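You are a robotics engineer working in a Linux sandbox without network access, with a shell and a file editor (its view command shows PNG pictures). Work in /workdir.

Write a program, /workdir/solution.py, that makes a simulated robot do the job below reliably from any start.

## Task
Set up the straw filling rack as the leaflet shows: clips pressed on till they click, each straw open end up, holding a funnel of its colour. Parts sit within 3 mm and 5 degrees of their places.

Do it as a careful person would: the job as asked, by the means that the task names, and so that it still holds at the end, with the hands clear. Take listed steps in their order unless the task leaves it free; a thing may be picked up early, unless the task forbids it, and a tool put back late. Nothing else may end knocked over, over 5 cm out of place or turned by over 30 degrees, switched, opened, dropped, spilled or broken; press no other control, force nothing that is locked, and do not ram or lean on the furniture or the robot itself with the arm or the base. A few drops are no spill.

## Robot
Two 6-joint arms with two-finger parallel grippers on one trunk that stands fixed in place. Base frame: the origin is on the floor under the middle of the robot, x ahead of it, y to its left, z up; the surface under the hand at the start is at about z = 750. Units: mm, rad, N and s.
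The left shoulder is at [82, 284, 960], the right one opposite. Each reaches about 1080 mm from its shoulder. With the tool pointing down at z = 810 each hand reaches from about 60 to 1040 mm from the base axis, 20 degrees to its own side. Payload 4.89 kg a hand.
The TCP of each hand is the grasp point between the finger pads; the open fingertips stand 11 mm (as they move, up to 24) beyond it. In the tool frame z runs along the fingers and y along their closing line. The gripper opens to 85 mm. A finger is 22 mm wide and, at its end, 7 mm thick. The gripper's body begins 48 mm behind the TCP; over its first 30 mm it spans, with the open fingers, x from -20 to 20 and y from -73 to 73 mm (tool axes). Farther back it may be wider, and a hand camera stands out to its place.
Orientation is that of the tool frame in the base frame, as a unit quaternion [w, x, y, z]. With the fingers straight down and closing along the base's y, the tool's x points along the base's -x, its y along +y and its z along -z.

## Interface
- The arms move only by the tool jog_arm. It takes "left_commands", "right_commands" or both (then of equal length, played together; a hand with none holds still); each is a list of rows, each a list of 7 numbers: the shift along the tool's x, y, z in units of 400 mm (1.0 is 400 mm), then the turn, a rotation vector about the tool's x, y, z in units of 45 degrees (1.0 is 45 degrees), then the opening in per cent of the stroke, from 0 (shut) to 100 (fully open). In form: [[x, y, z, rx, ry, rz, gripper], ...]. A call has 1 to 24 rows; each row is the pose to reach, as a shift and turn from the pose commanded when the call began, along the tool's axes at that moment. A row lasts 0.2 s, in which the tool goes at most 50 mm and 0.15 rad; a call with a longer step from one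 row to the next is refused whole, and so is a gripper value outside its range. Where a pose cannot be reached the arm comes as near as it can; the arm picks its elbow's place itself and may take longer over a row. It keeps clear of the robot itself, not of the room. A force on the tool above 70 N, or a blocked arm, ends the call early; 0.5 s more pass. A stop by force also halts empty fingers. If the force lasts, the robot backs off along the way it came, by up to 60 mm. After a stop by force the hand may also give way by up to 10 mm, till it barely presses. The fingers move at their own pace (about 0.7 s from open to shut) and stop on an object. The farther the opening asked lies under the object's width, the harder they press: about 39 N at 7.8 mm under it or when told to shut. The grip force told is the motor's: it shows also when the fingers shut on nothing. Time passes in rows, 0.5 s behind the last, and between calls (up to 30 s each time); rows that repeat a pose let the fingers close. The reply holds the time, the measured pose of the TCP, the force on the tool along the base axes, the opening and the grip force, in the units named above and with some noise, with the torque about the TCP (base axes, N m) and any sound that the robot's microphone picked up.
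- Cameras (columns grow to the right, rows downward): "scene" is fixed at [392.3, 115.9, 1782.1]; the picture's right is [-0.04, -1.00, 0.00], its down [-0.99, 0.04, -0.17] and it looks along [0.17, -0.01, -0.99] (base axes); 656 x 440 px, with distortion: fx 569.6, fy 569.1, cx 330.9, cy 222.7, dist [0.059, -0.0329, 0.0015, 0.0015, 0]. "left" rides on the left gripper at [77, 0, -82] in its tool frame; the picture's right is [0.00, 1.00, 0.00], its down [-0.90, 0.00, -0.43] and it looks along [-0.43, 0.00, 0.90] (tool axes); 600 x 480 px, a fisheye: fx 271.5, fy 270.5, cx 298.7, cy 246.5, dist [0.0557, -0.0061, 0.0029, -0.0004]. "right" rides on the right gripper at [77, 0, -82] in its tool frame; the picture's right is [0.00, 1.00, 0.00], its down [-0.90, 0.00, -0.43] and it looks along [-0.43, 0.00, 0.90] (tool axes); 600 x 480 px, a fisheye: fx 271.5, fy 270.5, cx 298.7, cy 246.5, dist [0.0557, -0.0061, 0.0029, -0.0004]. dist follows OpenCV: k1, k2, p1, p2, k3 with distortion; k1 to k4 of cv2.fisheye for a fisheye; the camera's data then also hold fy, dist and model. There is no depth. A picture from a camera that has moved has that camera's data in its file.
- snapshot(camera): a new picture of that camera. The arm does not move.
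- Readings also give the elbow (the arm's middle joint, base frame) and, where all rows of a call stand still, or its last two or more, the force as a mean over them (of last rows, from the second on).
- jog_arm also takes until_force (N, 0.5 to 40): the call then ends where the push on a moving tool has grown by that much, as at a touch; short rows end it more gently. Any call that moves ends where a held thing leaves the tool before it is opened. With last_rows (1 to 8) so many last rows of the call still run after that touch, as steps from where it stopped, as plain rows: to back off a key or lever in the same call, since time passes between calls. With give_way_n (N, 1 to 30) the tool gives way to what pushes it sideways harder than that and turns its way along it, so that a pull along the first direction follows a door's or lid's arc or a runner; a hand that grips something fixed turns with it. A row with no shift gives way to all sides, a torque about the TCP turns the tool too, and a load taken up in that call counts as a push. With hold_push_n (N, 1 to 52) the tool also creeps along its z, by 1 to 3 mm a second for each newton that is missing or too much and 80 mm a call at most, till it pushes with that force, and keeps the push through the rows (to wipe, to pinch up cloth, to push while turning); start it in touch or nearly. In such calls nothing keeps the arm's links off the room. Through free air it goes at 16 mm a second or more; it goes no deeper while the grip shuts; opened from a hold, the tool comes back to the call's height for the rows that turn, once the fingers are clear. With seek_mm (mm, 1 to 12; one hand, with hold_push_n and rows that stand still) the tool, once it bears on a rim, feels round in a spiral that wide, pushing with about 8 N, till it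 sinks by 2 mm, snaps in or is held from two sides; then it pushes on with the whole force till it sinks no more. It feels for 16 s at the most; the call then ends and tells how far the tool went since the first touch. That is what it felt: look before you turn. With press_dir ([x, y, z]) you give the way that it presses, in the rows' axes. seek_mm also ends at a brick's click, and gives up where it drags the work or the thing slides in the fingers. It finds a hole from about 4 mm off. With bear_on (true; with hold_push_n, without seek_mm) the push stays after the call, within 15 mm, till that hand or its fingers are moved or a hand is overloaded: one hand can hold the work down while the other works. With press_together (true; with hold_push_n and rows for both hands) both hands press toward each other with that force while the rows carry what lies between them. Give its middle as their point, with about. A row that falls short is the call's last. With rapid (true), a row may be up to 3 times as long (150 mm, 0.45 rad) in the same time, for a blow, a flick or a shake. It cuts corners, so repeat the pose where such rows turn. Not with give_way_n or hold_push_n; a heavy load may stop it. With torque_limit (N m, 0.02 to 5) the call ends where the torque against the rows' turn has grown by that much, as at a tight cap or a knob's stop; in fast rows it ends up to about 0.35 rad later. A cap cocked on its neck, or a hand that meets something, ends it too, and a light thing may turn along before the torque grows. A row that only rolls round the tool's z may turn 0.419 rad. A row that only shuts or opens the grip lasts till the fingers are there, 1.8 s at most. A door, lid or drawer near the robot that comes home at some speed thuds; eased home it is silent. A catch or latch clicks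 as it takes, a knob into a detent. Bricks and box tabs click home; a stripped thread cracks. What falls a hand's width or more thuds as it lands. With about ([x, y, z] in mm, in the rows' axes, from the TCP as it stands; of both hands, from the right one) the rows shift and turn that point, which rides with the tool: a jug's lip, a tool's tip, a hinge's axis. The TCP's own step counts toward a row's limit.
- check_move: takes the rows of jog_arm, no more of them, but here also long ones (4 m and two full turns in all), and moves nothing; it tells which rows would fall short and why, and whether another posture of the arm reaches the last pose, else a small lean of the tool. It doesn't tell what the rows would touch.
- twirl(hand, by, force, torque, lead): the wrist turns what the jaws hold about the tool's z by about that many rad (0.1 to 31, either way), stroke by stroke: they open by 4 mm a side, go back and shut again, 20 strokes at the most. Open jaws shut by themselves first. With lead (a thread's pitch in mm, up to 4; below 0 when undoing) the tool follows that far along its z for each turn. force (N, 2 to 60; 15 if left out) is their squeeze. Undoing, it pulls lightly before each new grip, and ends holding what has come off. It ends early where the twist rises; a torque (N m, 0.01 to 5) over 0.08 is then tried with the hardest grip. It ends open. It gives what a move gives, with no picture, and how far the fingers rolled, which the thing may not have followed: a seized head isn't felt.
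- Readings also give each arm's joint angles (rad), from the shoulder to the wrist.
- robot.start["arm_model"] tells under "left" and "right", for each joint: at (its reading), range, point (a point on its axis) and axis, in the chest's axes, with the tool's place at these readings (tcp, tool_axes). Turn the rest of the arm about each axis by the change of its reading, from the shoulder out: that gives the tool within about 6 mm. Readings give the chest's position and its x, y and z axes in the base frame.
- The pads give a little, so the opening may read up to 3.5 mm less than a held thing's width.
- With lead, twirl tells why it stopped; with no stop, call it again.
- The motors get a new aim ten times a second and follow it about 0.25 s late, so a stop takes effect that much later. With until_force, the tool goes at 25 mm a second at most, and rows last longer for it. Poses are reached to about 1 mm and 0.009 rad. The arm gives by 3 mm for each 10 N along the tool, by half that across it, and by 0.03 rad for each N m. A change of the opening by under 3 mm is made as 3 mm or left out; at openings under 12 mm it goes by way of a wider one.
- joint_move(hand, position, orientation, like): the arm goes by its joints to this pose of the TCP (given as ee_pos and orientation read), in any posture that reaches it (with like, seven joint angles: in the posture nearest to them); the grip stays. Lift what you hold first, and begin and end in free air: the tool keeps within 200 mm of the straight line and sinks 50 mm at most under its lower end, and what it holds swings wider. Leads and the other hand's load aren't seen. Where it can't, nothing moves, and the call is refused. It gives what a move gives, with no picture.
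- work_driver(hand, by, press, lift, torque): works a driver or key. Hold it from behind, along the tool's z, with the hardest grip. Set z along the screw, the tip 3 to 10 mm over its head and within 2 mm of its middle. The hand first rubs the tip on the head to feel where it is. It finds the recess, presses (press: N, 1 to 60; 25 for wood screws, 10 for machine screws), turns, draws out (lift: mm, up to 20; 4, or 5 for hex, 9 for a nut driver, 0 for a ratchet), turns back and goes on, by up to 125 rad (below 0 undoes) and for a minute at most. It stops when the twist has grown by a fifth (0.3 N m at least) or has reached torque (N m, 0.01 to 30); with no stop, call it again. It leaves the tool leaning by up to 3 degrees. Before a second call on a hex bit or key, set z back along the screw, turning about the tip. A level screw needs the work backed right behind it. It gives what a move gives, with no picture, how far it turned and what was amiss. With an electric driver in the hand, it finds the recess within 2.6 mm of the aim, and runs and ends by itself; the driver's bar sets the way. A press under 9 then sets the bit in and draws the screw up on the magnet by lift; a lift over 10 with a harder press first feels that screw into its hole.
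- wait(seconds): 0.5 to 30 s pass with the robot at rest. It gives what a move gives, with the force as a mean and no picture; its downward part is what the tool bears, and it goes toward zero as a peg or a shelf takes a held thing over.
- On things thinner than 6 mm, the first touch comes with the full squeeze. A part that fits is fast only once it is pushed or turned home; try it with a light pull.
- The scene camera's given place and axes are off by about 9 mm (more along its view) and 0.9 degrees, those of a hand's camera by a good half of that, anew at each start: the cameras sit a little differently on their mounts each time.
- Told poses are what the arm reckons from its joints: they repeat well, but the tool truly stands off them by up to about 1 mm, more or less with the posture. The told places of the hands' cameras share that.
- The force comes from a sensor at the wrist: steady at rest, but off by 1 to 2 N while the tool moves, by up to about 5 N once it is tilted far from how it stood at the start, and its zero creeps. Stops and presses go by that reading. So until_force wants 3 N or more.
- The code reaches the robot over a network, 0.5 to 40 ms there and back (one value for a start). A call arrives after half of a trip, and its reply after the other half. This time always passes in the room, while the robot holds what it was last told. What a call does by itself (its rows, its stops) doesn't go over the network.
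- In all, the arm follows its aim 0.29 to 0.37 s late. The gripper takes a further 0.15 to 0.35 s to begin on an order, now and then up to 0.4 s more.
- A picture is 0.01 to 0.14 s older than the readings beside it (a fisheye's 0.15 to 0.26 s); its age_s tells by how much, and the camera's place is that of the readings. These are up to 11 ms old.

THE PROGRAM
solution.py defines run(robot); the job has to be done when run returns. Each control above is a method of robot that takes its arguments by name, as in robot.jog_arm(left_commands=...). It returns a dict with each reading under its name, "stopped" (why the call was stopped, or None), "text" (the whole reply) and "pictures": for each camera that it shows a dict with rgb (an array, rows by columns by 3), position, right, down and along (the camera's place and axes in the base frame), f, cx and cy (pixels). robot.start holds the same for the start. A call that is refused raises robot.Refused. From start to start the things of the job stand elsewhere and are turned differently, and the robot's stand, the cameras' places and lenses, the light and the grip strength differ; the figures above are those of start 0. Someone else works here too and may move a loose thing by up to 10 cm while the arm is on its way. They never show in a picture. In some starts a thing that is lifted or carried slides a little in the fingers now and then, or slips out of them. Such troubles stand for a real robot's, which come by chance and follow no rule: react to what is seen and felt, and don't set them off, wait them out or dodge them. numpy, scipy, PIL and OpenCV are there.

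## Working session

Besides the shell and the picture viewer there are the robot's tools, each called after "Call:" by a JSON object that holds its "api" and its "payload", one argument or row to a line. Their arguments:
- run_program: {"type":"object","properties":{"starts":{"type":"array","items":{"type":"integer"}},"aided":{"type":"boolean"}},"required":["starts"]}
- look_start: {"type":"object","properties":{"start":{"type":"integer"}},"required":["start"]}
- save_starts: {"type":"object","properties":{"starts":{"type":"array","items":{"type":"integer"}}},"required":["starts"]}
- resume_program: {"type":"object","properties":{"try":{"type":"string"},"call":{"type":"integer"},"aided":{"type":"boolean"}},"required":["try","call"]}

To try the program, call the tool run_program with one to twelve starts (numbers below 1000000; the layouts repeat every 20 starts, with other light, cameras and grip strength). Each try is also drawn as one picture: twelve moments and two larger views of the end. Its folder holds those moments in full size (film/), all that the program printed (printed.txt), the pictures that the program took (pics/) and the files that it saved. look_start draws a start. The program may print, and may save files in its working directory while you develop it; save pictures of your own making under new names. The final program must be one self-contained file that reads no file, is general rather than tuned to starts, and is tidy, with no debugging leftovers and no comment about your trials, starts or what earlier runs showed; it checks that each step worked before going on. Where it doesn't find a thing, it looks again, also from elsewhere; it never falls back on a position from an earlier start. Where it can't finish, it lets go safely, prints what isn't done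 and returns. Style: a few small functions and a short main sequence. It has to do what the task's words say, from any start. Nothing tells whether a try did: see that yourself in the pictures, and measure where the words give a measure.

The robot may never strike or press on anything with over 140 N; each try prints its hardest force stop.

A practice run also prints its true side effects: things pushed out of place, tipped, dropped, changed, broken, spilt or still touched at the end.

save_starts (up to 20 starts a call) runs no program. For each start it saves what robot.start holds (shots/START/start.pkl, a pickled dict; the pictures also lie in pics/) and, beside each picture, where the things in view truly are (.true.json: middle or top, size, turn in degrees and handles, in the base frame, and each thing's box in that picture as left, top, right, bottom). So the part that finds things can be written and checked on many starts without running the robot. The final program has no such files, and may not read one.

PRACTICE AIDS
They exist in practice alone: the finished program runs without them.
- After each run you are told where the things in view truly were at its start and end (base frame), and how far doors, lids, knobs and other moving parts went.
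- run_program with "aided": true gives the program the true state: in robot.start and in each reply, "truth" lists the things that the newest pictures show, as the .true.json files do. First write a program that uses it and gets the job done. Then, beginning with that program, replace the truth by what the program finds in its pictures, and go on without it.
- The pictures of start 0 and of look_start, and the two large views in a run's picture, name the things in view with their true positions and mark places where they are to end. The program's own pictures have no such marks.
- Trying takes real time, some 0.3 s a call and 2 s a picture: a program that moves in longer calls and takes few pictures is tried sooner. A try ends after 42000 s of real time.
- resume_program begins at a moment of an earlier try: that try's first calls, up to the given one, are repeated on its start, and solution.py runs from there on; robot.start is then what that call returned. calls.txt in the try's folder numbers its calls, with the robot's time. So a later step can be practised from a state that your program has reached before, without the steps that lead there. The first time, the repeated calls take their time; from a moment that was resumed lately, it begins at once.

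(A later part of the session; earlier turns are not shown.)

Call:
{"api": "run_program", "payload": {
  "starts": [1,2,10,11,12,15,18],
  "aided": true
}}

```text
start 1: the program ran to its end; ended at 63 s after 39 calls; force stops 0; side effects: none; picture: runs/010_start1/film.png
truly, at the start (base frame, mm): filling rack base middle [596.0, 103.0, 767.0], turned 107.0 degrees; well bar middle [760.0, 128.0, 773.0], turned -88.0 degrees; guide plate middle [837.0, 130.0, 768.0], turned -88.0 degrees; white upright middle [801.0, 385.0, 820.0], turned -94.0 degrees; white upright middle [798.0, 335.0, 820.0], turned -94.0 degrees; red straw middle [592.0, 382.0, 832.0], turned -61.0 degrees; red funnel middle [853.0, -190.0, 772.0], turned 170.0 degrees; red straw middle [534.0, 396.0, 832.0], turned -61.0 degrees; red funnel middle [441.0, -92.0, 772.0], turned 141.0 degrees; yellow straw middle [573.0, 326.0, 832.0], turned -61.0 degrees; yellow funnel middle [533.0, -267.0, 772.0], turned -51.0 degrees; yellow straw middle [572.0, 417.0, 832.0], turned -61.0 degrees; yellow funnel middle [489.0, -180.0, 772.0], turned 89.0 degrees; green straw middle [553.0, 361.0, 832.0], turned -61.0 degrees; green funnel middle [846.0, -65.0, 772.0], turned -22.0 degrees; green straw middle [611.0, 347.0, 832.0], turned -61.0 degrees
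truly, at the end (base frame, mm): filling rack base middle [596.0, 103.0, 767.0], turned 107.0 degrees; well bar middle [760.0, 128.0, 773.0], turned -88.0 degrees; guide plate middle [837.0, 130.0, 768.0], turned -88.0 degrees; white upright middle [801.0, 385.0, 820.0], turned -94.0 degrees; white upright middle [798.0, 335.0, 820.0], turned -94.0 degrees; red straw middle [592.0, 382.0, 832.0], turned -61.0 degrees; red funnel middle [853.0, -190.0, 772.0], turned 170.0 degrees; red straw middle [534.0, 396.0, 832.0], turned -61.0 degrees; red funnel middle [441.0, -92.0, 772.0], turned 141.0 degrees; yellow straw middle [573.0, 326.0, 832.0], turned -61.0 degrees; yellow funnel middle [533.0, -267.0, 772.0], turned -51.0 degrees; yellow straw middle [572.0, 417.0, 832.0], turned -61.0 degrees; yellow funnel middle [489.0, -180.0, 772.0], turned 89.0 degrees; green straw middle [553.0, 361.0, 832.0], turned -61.0 degrees; green funnel middle [846.0, -65.0, 772.0], turned -22.0 degrees; green straw middle [611.0, 347.0, 832.0], turned -61.0 degrees

start 2: the program ran to its end; ended at 62 s after 39 calls; force stops 0; side effects: none; picture: runs/010_start2/film.png
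truly, at the start (base frame, mm): filling rack base middle [701.0, 96.0, 767.0], turned -91.0 degrees; well bar middle [801.0, 122.0, 773.0], turned -99.0 degrees; guide plate middle [878.0, 110.0, 768.0], turned -99.0 degrees; white upright middle [843.0, 376.0, 820.0], turned -108.0 degrees; white upright middle [828.0, 329.0, 820.0], turned -108.0 degrees; red straw middle [651.0, 359.0, 832.0], turned -72.0 degrees; red funnel middle [794.0, -103.0, 772.0], turned 84.0 degrees; red straw middle [597.0, 383.0, 832.0], turned -72.0 degrees; red funnel middle [591.0, -2.0, 772.0], turned 32.0 degrees; yellow straw middle [622.0, 307.0, 832.0], turned -72.0 degrees; yellow funnel middle [848.0, -174.0, 772.0], turned 47.0 degrees; yellow straw middle [639.0, 397.0, 832.0], turned -72.0 degrees; yellow funnel middle [889.0, -300.0, 772.0], turned 143.0 degrees; green straw middle [609.0, 345.0, 832.0], turned -72.0 degrees; green funnel middle [490.0, -69.0, 772.0], turned 36.0 degrees; green straw middle [664.0, 321.0, 832.0], turned -72.0 degrees
truly, at the end (base frame, mm): filling rack base middle [701.0, 96.0, 767.0], turned -91.0 degrees; well bar middle [801.0, 122.0, 773.0], turned -99.0 degrees; guide plate middle [878.0, 110.0, 768.0], turned -99.0 degrees; white upright middle [843.0, 376.0, 820.0], turned -108.0 degrees; white upright middle [828.0, 329.0, 820.0], turned -108.0 degrees; red straw middle [651.0, 359.0, 832.0], turned -72.0 degrees; red funnel middle [794.0, -103.0, 772.0], turned 84.0 degrees; red straw middle [597.0, 383.0, 832.0], turned -72.0 degrees; red funnel middle [591.0, -2.0, 772.0], turned 32.0 degrees; yellow straw middle [622.0, 307.0, 832.0], turned -72.0 degrees; yellow funnel middle [848.0, -174.0, 772.0], turned 47.0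 degrees; yellow straw middle [639.0, 397.0, 832.0], turned -72.0 degrees; yellow funnel middle [889.0, -300.0, 772.0], turned 143.0 degrees; green straw middle [609.0, 345.0, 832.0], turned -72.0 degrees; green funnel middle [490.0, -69.0, 772.0], turned 36.0 degrees; green straw middle [664.0, 321.0, 832.0], turned -72.0 degrees

start 10: the program ran to its end; ended at 60 s after 39 calls; force stops 0; side effects: none; picture: runs/010_start10/film.png
truly, at the start (base frame, mm): filling rack base middle [431.0, 139.0, 767.0], turned 171.0 degrees; well bar middle [442.0, -55.0, 759.0], turned 123.0 degrees; guide plate middle [712.0, 34.0, 768.0], turned -93.0 degrees; white upright middle [669.0, 305.0, 820.0], turned -100.0 degrees; white upright middle [660.0, 255.0, 820.0], turned -100.0 degrees; red straw middle [479.0, 306.0, 832.0], turned -57.0 degrees; red funnel middle [635.0, -116.0, 772.0], turned -148.0 degrees; red straw middle [420.0, 316.0, 832.0], turned -57.0 degrees; red funnel middle [438.0, -383.0, 772.0], turned 132.0 degrees; yellow straw middle [463.0, 249.0, 832.0], turned -57.0 degrees; yellow funnel middle [540.0, -366.0, 772.0], turned 33.0 degrees; yellow straw middle [457.0, 340.0, 832.0], turned -57.0 degrees; yellow funnel middle [489.0, -210.0, 761.0], turned 64.0 degrees; green straw middle [442.0, 283.0, 832.0], turned -57.0 degrees; green funnel middle [693.0, -151.0, 772.0], turned -99.0 degrees; green straw middle [500.0, 273.0, 832.0], turned -57.0 degrees
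truly, at the end (base frame, mm): filling rack base middle [431.0, 139.0, 767.0], turned 171.0 degrees; well bar middle [442.0, -55.0, 759.0], turned 123.0 degrees; guide plate middle [712.0, 34.0, 768.0], turned -93.0 degrees; white upright middle [669.0, 305.0, 820.0], turned -100.0 degrees; white upright middle [660.0, 255.0, 820.0], turned -100.0 degrees; red straw middle [479.0, 306.0, 832.0], turned -57.0 degrees; red funnel middle [635.0, -116.0, 772.0], turned -148.0 degrees; red straw middle [420.0, 316.0, 832.0], turned -57.0 degrees; red funnel middle [438.0, -383.0, 772.0], turned 132.0 degrees; yellow straw middle [463.0, 249.0, 832.0], turned -57.0 degrees; yellow funnel middle [540.0, -366.0, 772.0], turned 33.0 degrees; yellow straw middle [457.0, 340.0, 832.0], turned -57.0 degrees; yellow funnel middle [489.0, -210.0, 761.0], turned 64.0 degrees; green straw middle [442.0, 283.0, 832.0], turned -57.0 degrees; green funnel middle [693.0, -151.0, 772.0], turned -99.0 degrees; green straw middle [500.0, 273.0, 832.0], turned -57.0 degrees

start 11: the program ran to its end; ended at 62 s after 39 calls; force stops 0; side effects: none; picture: runs/010_start11/film.png
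truly, at the start (base frame, mm): filling rack base middle [649.0, 75.0, 767.0], turned -172.0 degrees; well bar middle [838.0, 7.0, 773.0], turned -91.0 degrees; guide plate middle [931.0, 20.0, 768.0], turned -90.0 degrees; white upright middle [899.0, 270.0, 820.0], turned -103.0 degrees; white upright middle [888.0, 221.0, 820.0], turned -103.0 degrees; red straw middle [751.0, 277.0, 832.0], turned -66.0 degrees; red funnel middle [869.0, -173.0, 772.0], turned 167.0 degrees; red straw middle [695.0, 295.0, 832.0], turned -66.0 degrees; red funnel middle [598.0, -86.0, 772.0], turned 82.0 degrees; yellow straw middle [727.0, 222.0, 832.0], turned -66.0 degrees; yellow funnel middle [944.0, -181.0, 772.0], turned -112.0 degrees; yellow straw middle [735.0, 313.0, 832.0], turned -66.0 degrees; yellow funnel middle [920.0, -377.0, 772.0], turned 35.0 degrees; green straw middle [711.0, 259.0, 832.0], turned -66.0 degrees; green funnel middle [974.0, -254.0, 772.0], turned -144.0 degrees; green straw middle [768.0, 240.0, 832.0], turned -66.0 degrees
truly, at the end (base frame, mm): filling rack base middle [649.0, 75.0, 767.0], turned -172.0 degrees; well bar middle [838.0, 7.0, 773.0], turned -91.0 degrees; guide plate middle [931.0, 20.0, 768.0], turned -90.0 degrees; white upright middle [899.0, 270.0, 820.0], turned -103.0 degrees; white upright middle [888.0, 221.0, 820.0], turned -103.0 degrees; red straw middle [751.0, 277.0, 832.0], turned -66.0 degrees; red funnel middle [869.0, -173.0, 772.0], turned 167.0 degrees; red straw middle [695.0, 295.0, 832.0], turned -66.0 degrees; red funnel middle [598.0, -86.0, 772.0], turned 82.0 degrees; yellow straw middle [727.0, 222.0, 832.0], turned -66.0 degrees; yellow funnel middle [944.0, -181.0, 772.0], turned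 -112.0 degrees; yellow straw middle [735.0, 313.0, 832.0], turned -66.0 degrees; yellow funnel middle [920.0, -377.0, 772.0], turned 35.0 degrees; green straw middle [711.0, 259.0, 832.0], turned -66.0 degrees; green funnel middle [974.0, -254.0, 772.0], turned -144.0 degrees; green straw middle [768.0, 240.0, 832.0], turned -66.0 degrees

start 12: the program ran to its end; ended at 64 s after 39 calls; force stops 0; side effects: none; picture: runs/010_start12/film.png
truly, at the start (base frame, mm): filling rack base middle [557.0, 99.0, 767.0], turned -95.0 degrees; well bar middle [681.0, 38.0, 772.0], turned -83.0 degrees; guide plate middle [740.0, 100.0, 768.0], turned -88.0 degrees; white upright middle [715.0, 381.0, 820.0], turned -120.0 degrees; white upright middle [690.0, 338.0, 820.0], turned -120.0 degrees; red straw middle [479.0, 354.0, 832.0], turned -119.0 degrees; red funnel middle [520.0, -266.0, 772.0], turned 142.0 degrees; red straw middle [460.0, 410.0, 832.0], turned -119.0 degrees; red funnel middle [435.0, 221.0, 772.0], turned -4.0 degrees; yellow straw middle [422.0, 340.0, 832.0], turned -119.0 degrees; yellow funnel middle [390.0, -21.0, 772.0], turned -68.0 degrees; yellow straw middle [499.0, 389.0, 832.0], turned -119.0 degrees; yellow funnel middle [763.0, -140.0, 772.0], turned -51.0 degrees; green straw middle [441.0, 375.0, 832.0], turned -119.0 degrees; green funnel middle [685.0, -232.0, 772.0], turned -163.0 degrees; green straw middle [460.0, 319.0, 832.0], turned -119.0 degrees
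truly, at the end (base frame, mm): filling rack base middle [557.0, 99.0, 767.0], turned -95.0 degrees; well bar middle [681.0, 38.0, 772.0], turned -83.0 degrees; guide plate middle [740.0, 100.0, 768.0], turned -88.0 degrees; white upright middle [715.0, 381.0, 820.0], turned -120.0 degrees; white upright middle [690.0, 338.0, 820.0], turned -120.0 degrees; red straw middle [479.0, 354.0, 832.0], turned -119.0 degrees; red funnel middle [520.0, -266.0, 772.0], turned 142.0 degrees; red straw middle [460.0, 410.0, 832.0], turned -119.0 degrees; red funnel middle [435.0, 221.0, 772.0], turned -4.0 degrees; yellow straw middle [422.0, 340.0, 832.0], turned -119.0 degrees; yellow funnel middle [390.0, -21.0, 772.0], turned -68.0 degrees; yellow straw middle [499.0, 389.0, 832.0], turned -119.0 degrees; yellow funnel middle [763.0, -140.0, 772.0], turned -51.0 degrees; green straw middle [441.0, 375.0, 832.0], turned -119.0 degrees; green funnel middle [685.0, -232.0, 772.0], turned -163.0 degrees; green straw middle [460.0, 319.0, 832.0], turned -119.0 degrees

start 15: the program ran to its end; ended at 63 s after 39 calls; force stops 0; side effects: none; picture: runs/010_start15/film.png
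truly, at the start (base frame, mm): filling rack base middle [645.0, 138.0, 767.0], turned -86.0 degrees; well bar middle [729.0, 172.0, 759.0], turned -93.0 degrees; guide plate middle [850.0, 129.0, 768.0], turned -92.0 degrees; white upright middle [828.0, 435.0, 820.0], turned -66.0 degrees; white upright middle [849.0, 389.0, 820.0], turned -66.0 degrees; red straw middle [682.0, 385.0, 832.0], turned -73.0 degrees; red funnel middle [552.0, -161.0, 772.0], turned -178.0 degrees; red straw middle [628.0, 410.0, 832.0], turned -73.0 degrees; red funnel middle [850.0, -152.0, 772.0], turned 33.0 degrees; yellow straw middle [651.0, 334.0, 832.0], turned -73.0 degrees; yellow funnel middle [540.0, -14.0, 772.0], turned -149.0 degrees; yellow straw middle [670.0, 423.0, 832.0], turned -73.0 degrees; yellow funnel middle [942.0, -264.0, 772.0], turned -45.0 degrees; green straw middle [640.0, 372.0, 832.0], turned -73.0 degrees; green funnel middle [693.0, -142.0, 761.0], turned 147.0 degrees; green straw middle [693.0, 346.0, 832.0], turned -73.0 degrees
truly, at the end (base frame, mm): filling rack base middle [645.0, 138.0, 767.0], turned -86.0 degrees; well bar middle [729.0, 172.0, 759.0], turned -93.0 degrees; guide plate middle [850.0, 129.0, 768.0], turned -92.0 degrees; white upright middle [828.0, 435.0, 820.0], turned -66.0 degrees; white upright middle [849.0, 389.0, 820.0], turned -66.0 degrees; red straw middle [682.0, 385.0, 832.0], turned -73.0 degrees; red funnel middle [552.0, -161.0, 772.0], turned -178.0 degrees; red straw middle [628.0, 410.0, 832.0], turned -73.0 degrees; red funnel middle [850.0, -152.0, 772.0], turned 33.0 degrees; yellow straw middle [651.0, 334.0, 832.0], turned -73.0 degrees; yellow funnel middle [540.0, -14.0, 772.0], turned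 -149.0 degrees; yellow straw middle [670.0, 423.0, 832.0], turned -73.0 degrees; yellow funnel middle [942.0, -264.0, 772.0], turned -45.0 degrees; green straw middle [640.0, 372.0, 832.0], turned -73.0 degrees; green funnel middle [693.0, -142.0, 761.0], turned 147.0 degrees; green straw middle [693.0, 346.0, 832.0], turned -73.0 degrees

start 18: the program ran to its end; ended at 63 s after 39 calls; force stops 0; side effects: none; picture: runs/010_start18/film.png
truly, at the start (base frame, mm): filling rack base middle [625.0, -3.0, 767.0], turned -91.0 degrees; well bar middle [778.0, -32.0, 773.0], turned -91.0 degrees; guide plate middle [834.0, 48.0, 768.0], turned -89.0 degrees; white upright middle [780.0, 295.0, 820.0], turned -75.0 degrees; white upright middle [792.0, 247.0, 820.0], turned -75.0 degrees; red straw middle [538.0, 299.0, 832.0], turned -118.0 degrees; red funnel middle [564.0, -264.0, 772.0], turned -169.0 degrees; red straw middle [518.0, 355.0, 832.0], turned -118.0 degrees; red funnel middle [517.0, -134.0, 772.0], turned 108.0 degrees; yellow straw middle [480.0, 285.0, 832.0], turned -118.0 degrees; yellow funnel middle [802.0, -234.0, 772.0], turned -2.0 degrees; yellow straw middle [557.0, 335.0, 832.0], turned -118.0 degrees; yellow funnel middle [624.0, -414.0, 772.0], turned -92.0 degrees; green straw middle [499.0, 320.0, 832.0], turned -118.0 degrees; green funnel middle [741.0, -190.0, 772.0], turned 104.0 degrees; green straw middle [519.0, 264.0, 832.0], turned -118.0 degrees
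truly, at the end (base frame, mm): filling rack base middle [625.0, -3.0, 767.0], turned -91.0 degrees; well bar middle [778.0, -32.0, 773.0], turned -91.0 degrees; guide plate middle [834.0, 48.0, 768.0], turned -89.0 degrees; white upright middle [780.0, 295.0, 820.0], turned -75.0 degrees; white upright middle [792.0, 247.0, 820.0], turned -75.0 degrees; red straw middle [538.0, 299.0, 832.0], turned -118.0 degrees; red funnel middle [564.0, -264.0, 772.0], turned -169.0 degrees; red straw middle [518.0, 355.0, 832.0], turned -118.0 degrees; red funnel middle [517.0, -134.0, 772.0], turned 108.0 degrees; yellow straw middle [480.0, 285.0, 832.0], turned -118.0 degrees; yellow funnel middle [802.0, -234.0, 772.0], turned -2.0 degrees; yellow straw middle [557.0, 335.0, 832.0], turned -118.0 degrees; yellow funnel middle [624.0, -414.0, 772.0], turned -92.0 degrees; green straw middle [499.0, 320.0, 832.0], turned -118.0 degrees; green funnel middle [741.0, -190.0, 772.0], turned 104.0 degrees; green straw middle [519.0, 264.0, 832.0], turned -118.0 degrees
```

```bash
cd /workdir; python3 t7.py 2 12
```

```text
===== 2 0.5858175754547119
2.2165610790252686
white base [701.6  94.8 760.8] yaw 89.1 tilt 0.1 0.99 [-3.93 -1.42  3.46] [ 0.11  0.22 -0.17]
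white base [701.6  94.6 759.8] yaw 89.1 tilt 0.1 0.95 [ 0.92 -0.43 13.1 ] [-0.34 -0.31  0.1 ]
7.5456883907318115
blue well bar  0.93 [-0.4  1.1  0.6] t3.4 next 0.00
white guide plate  0.99 [-0.   1.4  0.4] t0.3 next 0.35
white upright MISSING 0.50 [1043.  721.  760.] t95.9 next 0.07
blue clip  0.92 [882. -92. 761.] t1.2 | 0.81 [ 977. -240.  759.] t0.2 next 0.00
red straw  0.47 [651. 359. 864.] t0.2 | 0.46 [-0.5  0.6  0.3] t0.8 next 0.35
yellow straw MISSING 0.47 [-0.6  0.3  0.8] t0.5 next 0.45
green straw  0.58 [ 0.4 -0.   0.7] t0.3 | 0.46 [610. 345. 861.] t0.4 next 0.21
red funnel  0.79 [787. -97. 800.] t142.5 | 0.72 [0.2 0.2 0.5] t1.5 next 0.00
yellow funnel  0.67 [-0.5  1.2  0.1] t1.4 | 0.66 [-0.8  1.2 -0.1] t1.2 next 0.00
green funnel  0.75 [0.5 1.  0.3] t1.2 | 0.71 [559. -81. 772.] t1.2 next 0.00
23.863433837890625
===== 12 0.6613717079162598
2.161555767059326
white base [556.5  98.6 760.5] yaw -94.6 tilt 0.1 1.0 [-0.63 -1.25 -4.7 ] [ 0.39 -0.06  0.36]
white base [557.4  97.7 761.7] yaw -94.7 tilt 0.0 0.99 [-0.22  2.01  7.56] [-0.01 -0.22 -0.25]
7.366031169891357
blue well bar  0.82 [-1.   0.8 -0.3] t6.1 next 0.00
white guide plate  0.81 [-0.4  1.3 -0.6] t0.2 next 0.44
white upright MISSING  next 0.31
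blue clip  0.87 [ 418. -294.  760.] t0.7 | 0.87 [419.  68. 759.] t1.1 next 0.00
red straw  0.55 [460. 410. 887.] t0.3 | 0.53 [479. 354. 864.] t0.4 next 0.26
yellow straw  0.46 [0.2 0.2 0.2] t0.5 | 0.46 [422. 339. 897.] t0.6 next 0.34
green straw  0.65 [441. 376. 862.] t0.3 | 0.51 [459. 320. 860.] t0.6 next 0.00
red funnel  0.74 [ 0.5  1.4 -0.5] t0.5 | 0.70 [439. 219. 803.] t166.6 next 0.00
yellow funnel  0.71 [-0.9 -0.1  0.9] t0.8 | 0.66 [ 0.1  0.2 -0.4] t1.7 next 0.00
green funnel  0.74 [-0.2  1.3  0.2] t0.9 | 0.63 [ 664. -153.  772.] t0.7 next 0.00
23.502858877182007
```

```bash
cd /workdir && ls && cat src/a_shapes.py
```

```text
cal0.pkl
geo.py
lib0.py
lst.py
mont.py
pics
runs
shots
solution.py
src
start0
t1.py
t2.py
t3.py
t4.py
t5.py
t6.py
t7.py
t8.py
v
"""Sets up the straw filling rack: well bar, uprights, guide plate, clips, straws, funnels.

The hand cameras survey the table and are calibrated on the rack's base. Each part is
found by its colour and shape, and measured by fitting its edges: where it lies, in the
fingers over its place, and once more after it is let go.

Poses are 4 x 4 matrices, lengths are in mm, angles in degrees. A part's frame has its
origin in the middle of its foot, z up and x along the rack, as the part is to end.
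"""
from dataclasses import dataclass
from itertools import product

import cv2
import numpy as np
from numpy.linalg import inv, norm
from scipy import ndimage
from scipy.spatial.transform import Rotation

TABLE = 750.0


# ---------------------------------------------------------------- geometry

def shift(x=0.0, y=0.0, z=0.0):
    pose = np.eye(4)
    pose[:3, 3] = x, y, z
    return pose


def turn(x=0.0, y=0.0, z=0.0):
    """The turn by this rotation vector."""
    pose = np.eye(4)
    pose[:3, :3] = cv2.Rodrigues(np.radians([float(x), y, z]))[0]
    return pose


def rotvec(pose):
    return Rotation.from_matrix(pose[:3, :3]).as_rotvec(degrees=True)


def frame(axes, origin):
    pose = shift(*origin)
    pose[:3, :3] = Rotation.from_matrix(axes).as_matrix()
    return pose


def apply(pose, points):
    return np.asarray(points) @ pose[:3, :3].T + pose[:3, 3]


def unit(v):
    return v / (norm(v, axis=-1, keepdims=True) + 1e-12)


def dot(a, b):
    return (a * b).sum(-1)


def angle(a, b):
    return np.degrees(np.arctan2(norm(np.cross(a, b)), np.dot(a, b)))


def swing(a, b):
    """The shortest turn that takes direction a to direction b."""
    return turn(*unit(np.cross(a, b) + [1e-9, 0, 0]) * angle(a, b))


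def ramp(value, low, high):
    return np.clip((value - low) / (high - low), 0, 1)


UP = np.array([0.0, 0.0, 1.0])


# ---------------------------------------------------------------- the kit's shapes

def rectangle(length, width, z, x=0.0):
    return np.array([[x + a * length / 2, b * width / 2, z]
                     for a, b in ((1, -1), (1, 1), (-1, 1), (-1, -1))])


def circle(diameter, z, x=0.0):
    a = np.linspace(0, 2 * np.pi, 32, endpoint=False)
    return np.c_[x + np.cos(a) * diameter / 2, np.sin(a) * diameter / 2, np.full(32, z)]


def strung(start, end, face, other):
    """Samples along an edge: point, direction and the normals of its two faces."""
    length = norm(end - start)
    count = 1 if length < 4 else max(6, int(length / 3))
    inset = min(length / 2, 1.2) / length
    return [(start + (end - start) * t, unit(end - start), face, other)
            for t in np.linspace(inset, 1 - inset, count)]


class Solid:
    """The convex body between a lower and an upper outline."""

    def __init__(self, lower, upper):
        self.corners = np.r_[lower, upper]
        sides = unit(np.cross(lower - np.roll(lower, 1, 0), upper - lower))
        self.normals = np.r_[sides, [UP, -UP]]
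        self.offsets = dot(self.normals, np.r_[lower, upper[:1], lower[:1]])
        self.rim, self.edges = [], []
        for i, side in enumerate(sides):
            self.rim += strung(upper[i - 1], upper[i], UP, side)
            self.edges += strung(lower[i - 1], lower[i], -UP, side)
            self.edges += strung(lower[i - 1], upper[i - 1], sides[i - 1], side)

    def distance(self, points):
        return (points @ self.normals.T - self.offsets).max(-1)

    def entry(self, eye, points):
        """Where the rays from eye enter the body: 1 at the points, inf for a miss."""
        slope = (points - eye) @ self.normals.T + 1e-9
        t = (self.offsets - self.normals @ eye) / slope
        near, far = np.where(slope < 0, t, 0).max(1), np.where(slope > 0, t, np.inf).min(1)
        return np.where(near < far, near, np.inf)


def block(length, width, low, high):
    return Solid(rectangle(length, width, low), rectangle(length, width, high))


def turned(*profile):
    """The solids of a round body, from its diameters and their heights."""
    return [Solid(circle(*a), circle(*b)) for a, b in zip(profile, profile[1:])]


def filled(solids, step, near=-np.inf, far=0.01):
    """Grid points whose distance from the solids lies between near and far."""
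    corners = np.concatenate([s.corners for s in solids])
    axes = [np.linspace(a, b, int((b - a) / step) + 2)
            for a, b in zip(corners.min(0) - 0.99 * far, corners.max(0) + 0.99 * far)]
    points = np.stack(np.meshgrid(*axes), -1).reshape(-1, 3)
    distance = np.min([s.distance(points) for s in solids], 0)
    return points[(distance > near) & (distance < far)]


class Shape:
    """A kind of part.

    holes: outlines of its openings, which face up or, at z = 0, down.
    rests: the turns in which it may lie about.
    flips: the turns about its middle after which only the holes tell a difference.
    grips: (closing axis, width, pinch points, how far the fingertips reach past them).
    travel: how far it slides into its place.
    """

    def __init__(self, name, solids, holes=(), rests=(), flips=(), grips=(), travel=0, flat=False):
        self.name, self.solids, self.holes = name, solids, holes
        self.grips, self.travel, self.flat = grips, travel, flat
        self.round = len(solids[0].corners) > 8
        self.corners = np.concatenate([s.corners for s in solids])
        self.height = self.corners[:, 2].max()
        self.middle = UP * self.height / 2
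        self.rests = [np.eye(4), *rests]
        self.flips = [shift(*self.middle) @ flip @ shift(*-self.middle) for flip in (np.eye(4), *flips)]
        self.spins = [turn(z=a) for a in range(0, 360, 15 if self.round else 180)]
        outer = [e for s in solids for e in s.rim + ([] if flat else s.edges)]
        inner = [e for h in holes for a, b in zip(h, np.roll(h, -1, 0))
                 for e in strung(a, b, UP if a[2] else -UP, unit(np.cross(UP, b - a)))]
        self.edges = np.array(outer + inner)
        self.on_hole = np.arange(len(self.edges)) >= len(outer)
        self.skin = filled(solids, 1.5, near=-1.5)


X, Y, Z = np.eye(3)
WELLS = np.arange(-95.0, 96.0, 38.0)
POSTS = (-132.0, 132.0)
QUARTERS = [turn(x=a) for a in (90, 180, 270)]

BASE = Shape("base", [block(300, 90, 0, 22)], [rectangle(9.8, 61.8, 22, x) for x in POSTS], flat=True)
BAR = Shape("well bar", [block(244, 32, 0, 18)],
            [circle(13.4, 18, x) for x in WELLS] + [circle(7.4, 18, x) for x in (-112, 112)],
            rests=[turn(x=90)], flips=[turn(x=180)], travel=12,
            grips=[(Y, 32, [(x, 0, 11) for x in (0, -30, 30)], (8, 2))])
UPRIGHT = Shape("upright", [block(8, 60, 0, 106), block(8, 24, 106, 126)],
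                rests=[turn(y=90)], travel=16,
                grips=[(X, 8, [(0, 0, 108)], (12,)), (Y, 60, [(0, 0, 92)], (8, -4))])
PLATE = Shape("guide plate", [block(296, 44, 0, 8)],
              [circle(13.4, 8, x) for x in WELLS] + [rectangle(9.4, 25.4, 8, x) for x in POSTS],
              travel=20, flat=True, grips=[(Y, 44, [(x, 0, 4) for x in (0, -35, 35)], (3, -1))])
CLIP = Shape("clip", [block(17.4, 33.4, 0, 17)], [rectangle(9.4, 25.4, 0)],
             rests=[turn(x=90)], flips=[turn(y=a) for a in (90, 180, 270)], travel=12,
             grips=[(X, 17.4, [(0, 0, 9)], (6, 0)), (Y, 33.4, [(0, 0, 9)], (6, 0))])
STRAW = Shape("straw", turned((12, 0), (12, 150)), [circle(10.4, 150)],
              rests=[turn(y=90)], flips=[turn(y=180)], travel=94,
              grips=[(Y, 12, [(0, 0, 135)], (12, -2))])
FUNNEL = Shape("funnel", turned((8, 0), (8, 16), (32, 32), (32, 44)), [circle(29.6, 44)],
               rests=[turn(y=70), turn(y=180)], travel=17,
               grips=[(Y, 32, [(0, 0, 38)], (7,))])


@dataclass(eq=False)
class Part:
    shape: Shape
    colour: str
    pose: np.ndarray

    @property
    def middle(self):
        return apply(self.pose, self.shape.middle)

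    def entry(self, eye, points):
        back = inv(self.pose)
        return np.min([s.entry(apply(back, eye), apply(back, points)) for s in self.shape.solids], 0)


# ---------------------------------------------------------------- the gripper's shape

def fingertip(opening):
    """How far the fingertips stand beyond the TCP."""
    return np.sqrt(57.0 ** 2 - (opening / 2 - 5.5) ** 2) - 32.5


def gripper(opening):
    """The solids of fingers, links, body and camera, in the tool's frame."""
    def level(length, inner, outer, z):
        return rectangle(length, abs(outer - inner), z) + Y * (inner + outer) / 2

    pad, tip = opening / 2, fingertip(opening)
    solids = []
    for s in (1, -1):
        levels = [level(40, s * 5, s * 66, -85), level(39, s * (pad + 1), s * (pad + 32), tip - 50),
                  level(28, s * (pad + 1), s * (pad + 27), tip - 40),
                  level(22, s * pad, s * (pad + 12), tip - 35), level(22, s * pad, s * (pad + 7), tip)]
        solids += [Solid(a, b) for a, b in zip(levels, levels[1:])]
    return solids + [Solid(rectangle(60, 80, -85), rectangle(40, 50, -48)), *turned((86, -190), (86, -85)),
                     Solid(rectangle(80, 44, -135, 65), rectangle(44, 44, -74, 82))]
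```

```bash
cd /workdir && cat src/b_vision.py
```

```text
# ---------------------------------------------------------------- pictures

COLOURS = ("white", "blue", "red", "yellow", "green", "wood")
TINTS = {"blue": (0.58, 1, 2.2), "red": (3.0, 1, 1.35), "yellow": (0.97, 1, 0.27), "green": (0.46, 1, 0.47)}
AREA = np.array([[200.0, -640.0], [1140.0, 720.0]])


def cells(step):
    """The points of the table's working area, as a grid."""
    x, y = np.meshgrid(*[np.arange(a, b, step) for a, b in AREA.T], indexing="ij")
    return np.stack([x, y, np.full_like(x, TABLE)], -1).astype(np.float32)


def sample(image, pixels, how=cv2.INTER_LINEAR):
    return cv2.remap(image, pixels.astype(np.float32), None, how)


class Camera:
    """What is learnt of a hand camera: how it sits on its mount, and how it shows the wood."""

    def __init__(self):
        self.error, self.wood = np.eye(4), None


class View:
    """A picture of a hand camera, with its pixels sorted by colour."""

    def __init__(self, picture, camera, tool, opening):
        self.lens, self.camera, self.tool, self.opening = picture, camera, tool, opening
        self.rgb = picture["rgb"].astype(np.float32)
        self.told = frame(np.c_[picture["right"], picture["down"], picture["along"]], picture["position"])
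        self.mask_gripper()
        self.colours = self.sort_colours()

    @property
    def pose(self):
        return self.told @ self.camera.error

    def project(self, points):
        q = apply(inv(self.pose).astype(points.dtype), points)
        radius = np.hypot(q[..., 0], q[..., 1]) + 1e-6
        theta = np.minimum(np.arctan2(radius, q[..., 2]), 1.7)
        k1, k2, k3, k4 = map(float, self.lens["dist"][:4])
        t2 = theta * theta
        scale = theta * (1 + t2 * (k1 + t2 * (k2 + t2 * (k3 + t2 * k4)))) / radius
        return np.stack([self.lens["f"] * scale * q[..., 0] + self.lens["cx"] - 0.5,
                         self.lens["fy"] * scale * q[..., 1] + self.lens["cy"] - 0.5], -1)

    def mask_gripper(self):
        """Marks the pixels that show the room: inside the lens's circle and off the gripper."""
        mask = np.zeros(self.rgb.shape[:2], np.uint8)
        cv2.circle(mask, (int(self.lens["cx"]), int(self.lens["cy"])), int(1.17 * self.lens["f"]), 1, -1)
        for solid in gripper(self.opening)[:-2]:
            outline = self.project(apply(self.tool, np.array([e[0] for e in solid.rim + solid.edges])))
            cv2.fillConvexPoly(mask, cv2.convexHull(outline.round().astype(np.int32)), 0)
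        self.clear = cv2.erode(mask, np.ones((5, 5)), borderValue=0).astype(np.float32)

    def sort_colours(self):
        """How well each pixel suits each colour, judged against the colour of the table."""
        log = np.log(cv2.GaussianBlur(self.rgb, (0, 0), 0.7) + 4)
        if self.camera.wood is None:
            table = log[(self.clear > 0) & (log[..., 0] > log[..., 2] + 0.3) & (log[..., 1] > 4)]
            self.camera.wood = np.median(table - table[:, 1:2], 0) + np.median(table[:, 1])
        r, g, b = np.moveaxis(log - self.camera.wood, -1, 0)
        u, v = r - g, b - g
        wood = (abs(u + 0.4 * v) < 0.07) & (v > -0.25) & (v < 0.11) & (g > -1.0)
        light = g - np.median(g[wood & (self.clear > 0)]) if wood.mean() > 0.05 else g
        maps = (ramp(v, 0.08, 0.16) * ramp(v, 0.6, 0.5) * ramp(abs(u + 0.15), 0.3, 0.2) * ramp(light, -0.3, -0.1),
                ramp(v - u, 0.75, 0.95) * ramp(v, 0.4, 0.5), ramp(u, 0.35, 0.65) * ramp(v, -0.25, -0.1),
                ramp(v, -0.3, -0.55) * ramp(abs(u), 0.3, 0.2), ramp(u, -0.28, -0.45) * ramp(v, 0, -0.25), wood)
        return {name: m.astype(np.float32) * self.clear for name, m in zip(COLOURS, maps)}


# ---------------------------------------------------------------- measuring by edges

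def visible_edges(part, view, others):
    """The edge samples of part that view should show: points, directions, ways out, on the outline?"""
    shape, eye = part.shape, view.pose[:3, 3]
    point, along, one, two = np.moveaxis(shape.edges @ part.pose[:3, :3].T, 1, 0)
    point = point + part.pose[:3, 3]
    ray = unit(eye - point)
    facing = np.c_[dot(one, ray), dot(two, ray)]
    crease = facing.min(1) > 0
    swap = np.where(crease, two[:, 2] > one[:, 2] + 0.3, facing[:, 0] <= 0) & ~shape.on_hole
    out = unit(np.cross(along, ray))
    out *= np.sign(dot(out, np.where(swap[:, None], one, two)))[:, None]
    if part.colour == "white":
        keep = np.where(swap, facing[:, 1], facing[:, 0]) > 0.15
    else:
        keep = np.where(crease, (facing.min(1) > 0.3) & (not shape.round), facing.max(1) > 0)
    keep = np.where(shape.on_hole, facing[:, 0] > 0.3, keep)
    keep &= sample(view.clear, view.project(point)[None])[0] > 0.9
    point, along, out, hole = point[keep], along[keep], out[keep], shape.on_hole[keep]
    if not len(point):
        return point, along, out, hole
    outline = np.isinf(part.entry(eye, point + 0.4 * out))
    keep = (part.entry(eye, point + 0.1 * out) > 0.995) & (outline | hole | (not shape.round))
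    for other in others:
        for side in (-1.0, 1.5):
            keep &= other.entry(eye, point + side * out) > 0.99
    return point[keep], along[keep], out[keep], outline[keep]


def find_edges(part, view, others, reach):
    """Searches across the part's edges, reach pixels each way.

    Gives the edges' points, their normals in the picture and the pixels where they
    were found, and the number of edge samples that should be in view.
    """
    point, along, out, outline = visible_edges(part, view, others)
    if not len(point):
        return point, np.zeros((0, 2)), np.zeros((0, 2)), 0
    pixel = view.project(point)
    tangent = unit(view.project(point + 0.1 * along) - pixel)
    normal = tangent[:, ::-1] * [1, -1]
    normal *= np.sign(dot(normal, view.project(point + 0.1 * out) - pixel))[:, None]
    steps = np.arange(-reach - 2, reach + 2.1, 0.5)
    line = pixel[:, None] + steps[:, None] * normal[:, None]
    rgb = np.mean([sample(view.rgb, line + k * tangent[:, None], cv2.INTER_CUBIC) for k in (-1, 0, 1)], 0)
    slope = 2 * ndimage.gaussian_filter1d(rgb, 1.4, axis=1, order=1, mode="nearest")
    if part.colour in TINTS:
        tint = unit(np.exp(view.camera.wood) * TINTS[part.colour])
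        slope -= 0.9 * (slope @ tint * outline[:, None])[..., None] * tint     # ignores the part's shading
    strength = norm(slope, axis=2)
    own = sample(view.colours[part.colour], line)
    inside, outside = own[:, :-8], own[:, 8:]
    before, peak, after = strength[:, 3:-5], strength[:, 4:-4], strength[:, 5:-3]
    merit = (peak * (peak >= before) * (peak > after) * (peak > 3.5) * inside * (inside > 0.25)
             * (1 - 0.6 * outside * outline[:, None]) * np.exp(-(steps[4:-4] / reach) ** 2)
             * (sample(view.clear, line)[:, 4:-4] > 0.9))
    best = np.arange(len(point)), merit.argmax(1)
    a, b, c = before[best], peak[best], after[best]
    offset = steps[4:-4][best[1]] + 0.25 * (c - a) / np.maximum(2 * b - a - c, 1e-6)
    found = merit[best] > 0
    return point[found], normal[found], (pixel + offset[:, None] * normal)[found], len(point)


def motion_rows(pivot, points, gradient):
    """How the edges move in the picture with shifts and turns in the frame pivot."""
    local = gradient @ pivot[:3, :3]
    return np.c_[local, np.radians(np.cross(apply(inv(pivot), points), local))]


def small_move(six):
    return shift(*six[:3]) @ turn(*six[3:6])


def fit(part, views, slack, others=(), pivot=None, reaches=(5, 2.5, 1.5), camera=None):
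    """Moves part till its edges match the views; gives the share of edges that do.

    slack tells how far it may be off: three shifts and three turns, in the frame pivot
    (level and in the part's middle if left out). With camera, that is calibrated too.
    """
    pivot = shift(*part.middle) if pivot is None else pivot
    others = [o for o in others if o is not part]
    start, mount = part.pose, camera.error if camera else None
    stiffness = np.diag(1 / np.r_[slack, 0.1, [5, 5, 5, 1, 1, 1] if camera else []] ** 2)
    x, share = np.zeros(len(stiffness)), 0.0
    for reach in reaches:
        back = inv(part.pose)
        edges = [find_edges(part, view, others, reach) for view in views]
        for scale in (0.6, 0.4, 0.25, 0.25):
            rows, errors = [], []
            for view, (point, normal, found, _) in zip(views, edges):
                point = apply(part.pose @ back, point)
                pixel = view.project(point)
                gradient = np.stack([dot(view.project(point + 0.1 * e) - pixel, normal) * 10 for e in (X, Y, Z)], 1)
                rows.append(np.c_[motion_rows(pivot, point, gradient), np.ones(len(point)),
                                  -motion_rows(view.pose, point, gradient)][:, :len(x)])
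                errors.append(dot(found - pixel, normal) - x[6])
            rows, errors = np.concatenate(rows), np.concatenate(errors)
            weighted = rows.T * 2 / (1 + (errors / (scale * reach)) ** 2)
            x += np.linalg.solve(weighted @ rows + stiffness, weighted @ errors - stiffness @ x)
            part.pose = pivot @ small_move(x) @ inv(pivot) @ start
            if camera:
                camera.error = mount @ small_move(x[7:])
        share = (abs(errors) < 0.9).sum() / max(sum(e[3] for e in edges), 20)
    return share


# ---------------------------------------------------------------- finding things

class Survey:
    """What the views together show at each point of the space over the table."""

    STEP = 4.0
    LEVELS = np.arange(2.0, 240.0, STEP)

    def __init__(self, views, top=240):
        self.views = views
        table = cells(self.STEP)
        self.origin = table[0, 0] + UP * self.LEVELS[0]
        stacks = [np.dstack([*(v.colours[c] for c in COLOURS), v.clear]) for v in views]
        self.votes = np.stack([sum(sample(stack, v.project(table + np.float32(UP * z)))
                                   for v, stack in zip(views, stacks))
                               for z in self.LEVELS[self.LEVELS < top]], 2)

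    def share(self, colour):
        return self.votes[..., COLOURS.index(colour)] / np.maximum(self.votes[..., -1], 2.5)

    def guesses(self, shape, colour, count):
        """Rough poses in which shape covers its colour and has little of it around."""
        rng, share = np.random.default_rng(0), np.pad(self.share(colour), 1)
        share[:, :, 0] = share[:, :, 1] * 0.5
        core = rng.permutation(filled(shape.solids, 2, far=-1))[:120] - shape.middle
        halo = rng.permutation(filled(shape.solids, 3, near=4, far=8))[:400]
        away = unit(halo - shape.skin[[norm(shape.skin - p, axis=1).argmin() for p in halo]])
        halo = halo - shape.middle

        def read(points, axes, centres):
            index = ((points @ axes.transpose(0, 2, 1) + (centres - self.origin)[:, None]) / self.STEP + 1.5).astype(int)
            return share[tuple(np.moveaxis(np.clip(index, 0, np.array(share.shape) - 1), -1, 0))]

        def merit(axes, centres):
            sideways = abs(axes[:, 2] @ away.T) < 0.6
            return read(core, axes, centres).mean(1) - dot(read(halo, axes, centres), sideways) / (sideways.sum(1) + 1)

        ridge = share - ndimage.uniform_filter(share, (31, 31, 1)) if colour == "white" else share
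        seeds = np.argwhere((share > 0.5) & (ridge > 0.15))
        if not len(seeds):
            return []
        total = min(40 * len(seeds), 60000)
        centres = self.origin + (rng.choice(seeds, total) - 1) * self.STEP
        rests = np.array(shape.rests)[rng.integers(len(shape.rests), size=total), :3, :3]
        axes = Rotation.from_euler("z", rng.uniform(0, 2 * np.pi, (total, 1))).as_matrix() @ rests
        best = np.argsort(-read(core[:24], axes, centres).mean(1))[:total // 4]
        axes, centres = axes[best], centres[best]
        merits = merit(axes, centres)
        best = spread(centres, axes, merits, 20 * count)
        axes, centres, merits = axes[best], centres[best], merits[best]
        radius = norm(shape.corners - shape.middle, axis=1).max()
        for size in np.geomspace(7, 1, 120):
            twist = rng.normal(0, size / radius, centres.shape) * [0.5, 0.5, 1]
            tried = Rotation.from_rotvec(twist).as_matrix() @ axes, centres + rng.normal(0, size * 0.7, centres.shape)
            new = merit(*tried)
            better = new > merits
            axes[better], centres[better], merits[better] = tried[0][better], tried[1][better], new[better]
        return [frame(axes[i], centres[i]) @ shift(*-shape.middle)
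                for i in spread(centres, axes, merits, count) if merits[i] > 0.2]

    def nearest(self, point, count=6):
        """The views that show point from closest by."""
        showing = [v for v in self.views if sample(v.clear, v.project(point)[None, None])[0, 0] > 0.9]
        return sorted(showing, key=lambda v: norm(v.pose[:3, 3] - point))[:count]

    def find(self, shape, colour, count, known=()):
        """Up to count parts of this kind, other than the known ones."""
        rated = []
        for pose in self.guesses(shape, colour, 6 + 3 * count):
            part = Part(shape, colour, pose)
            views = self.nearest(part.middle)
            if len(views) > 1:
                rated.append((fit(part, views, (5, 5, 5, 10, 10, 10), reaches=(7, 4, 2.5, 1.5)), part))
        parts = []
        for share, part in sorted(rated, key=lambda pair: -pair[0]):
            if share > 0.45 and not any(overlap(part, other) for other in (*known, *parts)):
                parts.append(part)
        return parts[:count]

    def heights(self):
        """For each cell, the lowest level at which the views look through to bare table."""
        wood, seen = self.votes[..., -2], self.votes[..., -1]
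        free = wood > np.clip(0.2 * seen, 0.6, 1.6)
        return np.where(free.any(2), free.argmax(2), len(self.LEVELS)).astype(np.float32) * self.STEP


def spread(centres, axes, merits, count):
    """The indices of the best poses that differ from one another."""
    merits, chosen = merits.copy(), []
    while len(chosen) < count and merits.max() > -1:
        i = merits.argmax()
        chosen.append(i)
        merits[(norm(centres - centres[i], axis=1) < 14) & (axes[:, :, 2] @ axes[i, :, 2] > 0.7)] = -1
    return chosen


def overlap(part, other):
    """Do the two take up the same space?"""
    points = apply(inv(other.pose) @ part.pose, part.shape.skin[::7])
    return (np.min([s.distance(points) for s in other.shape.solids], 0) < 1).mean() > 0.3
```

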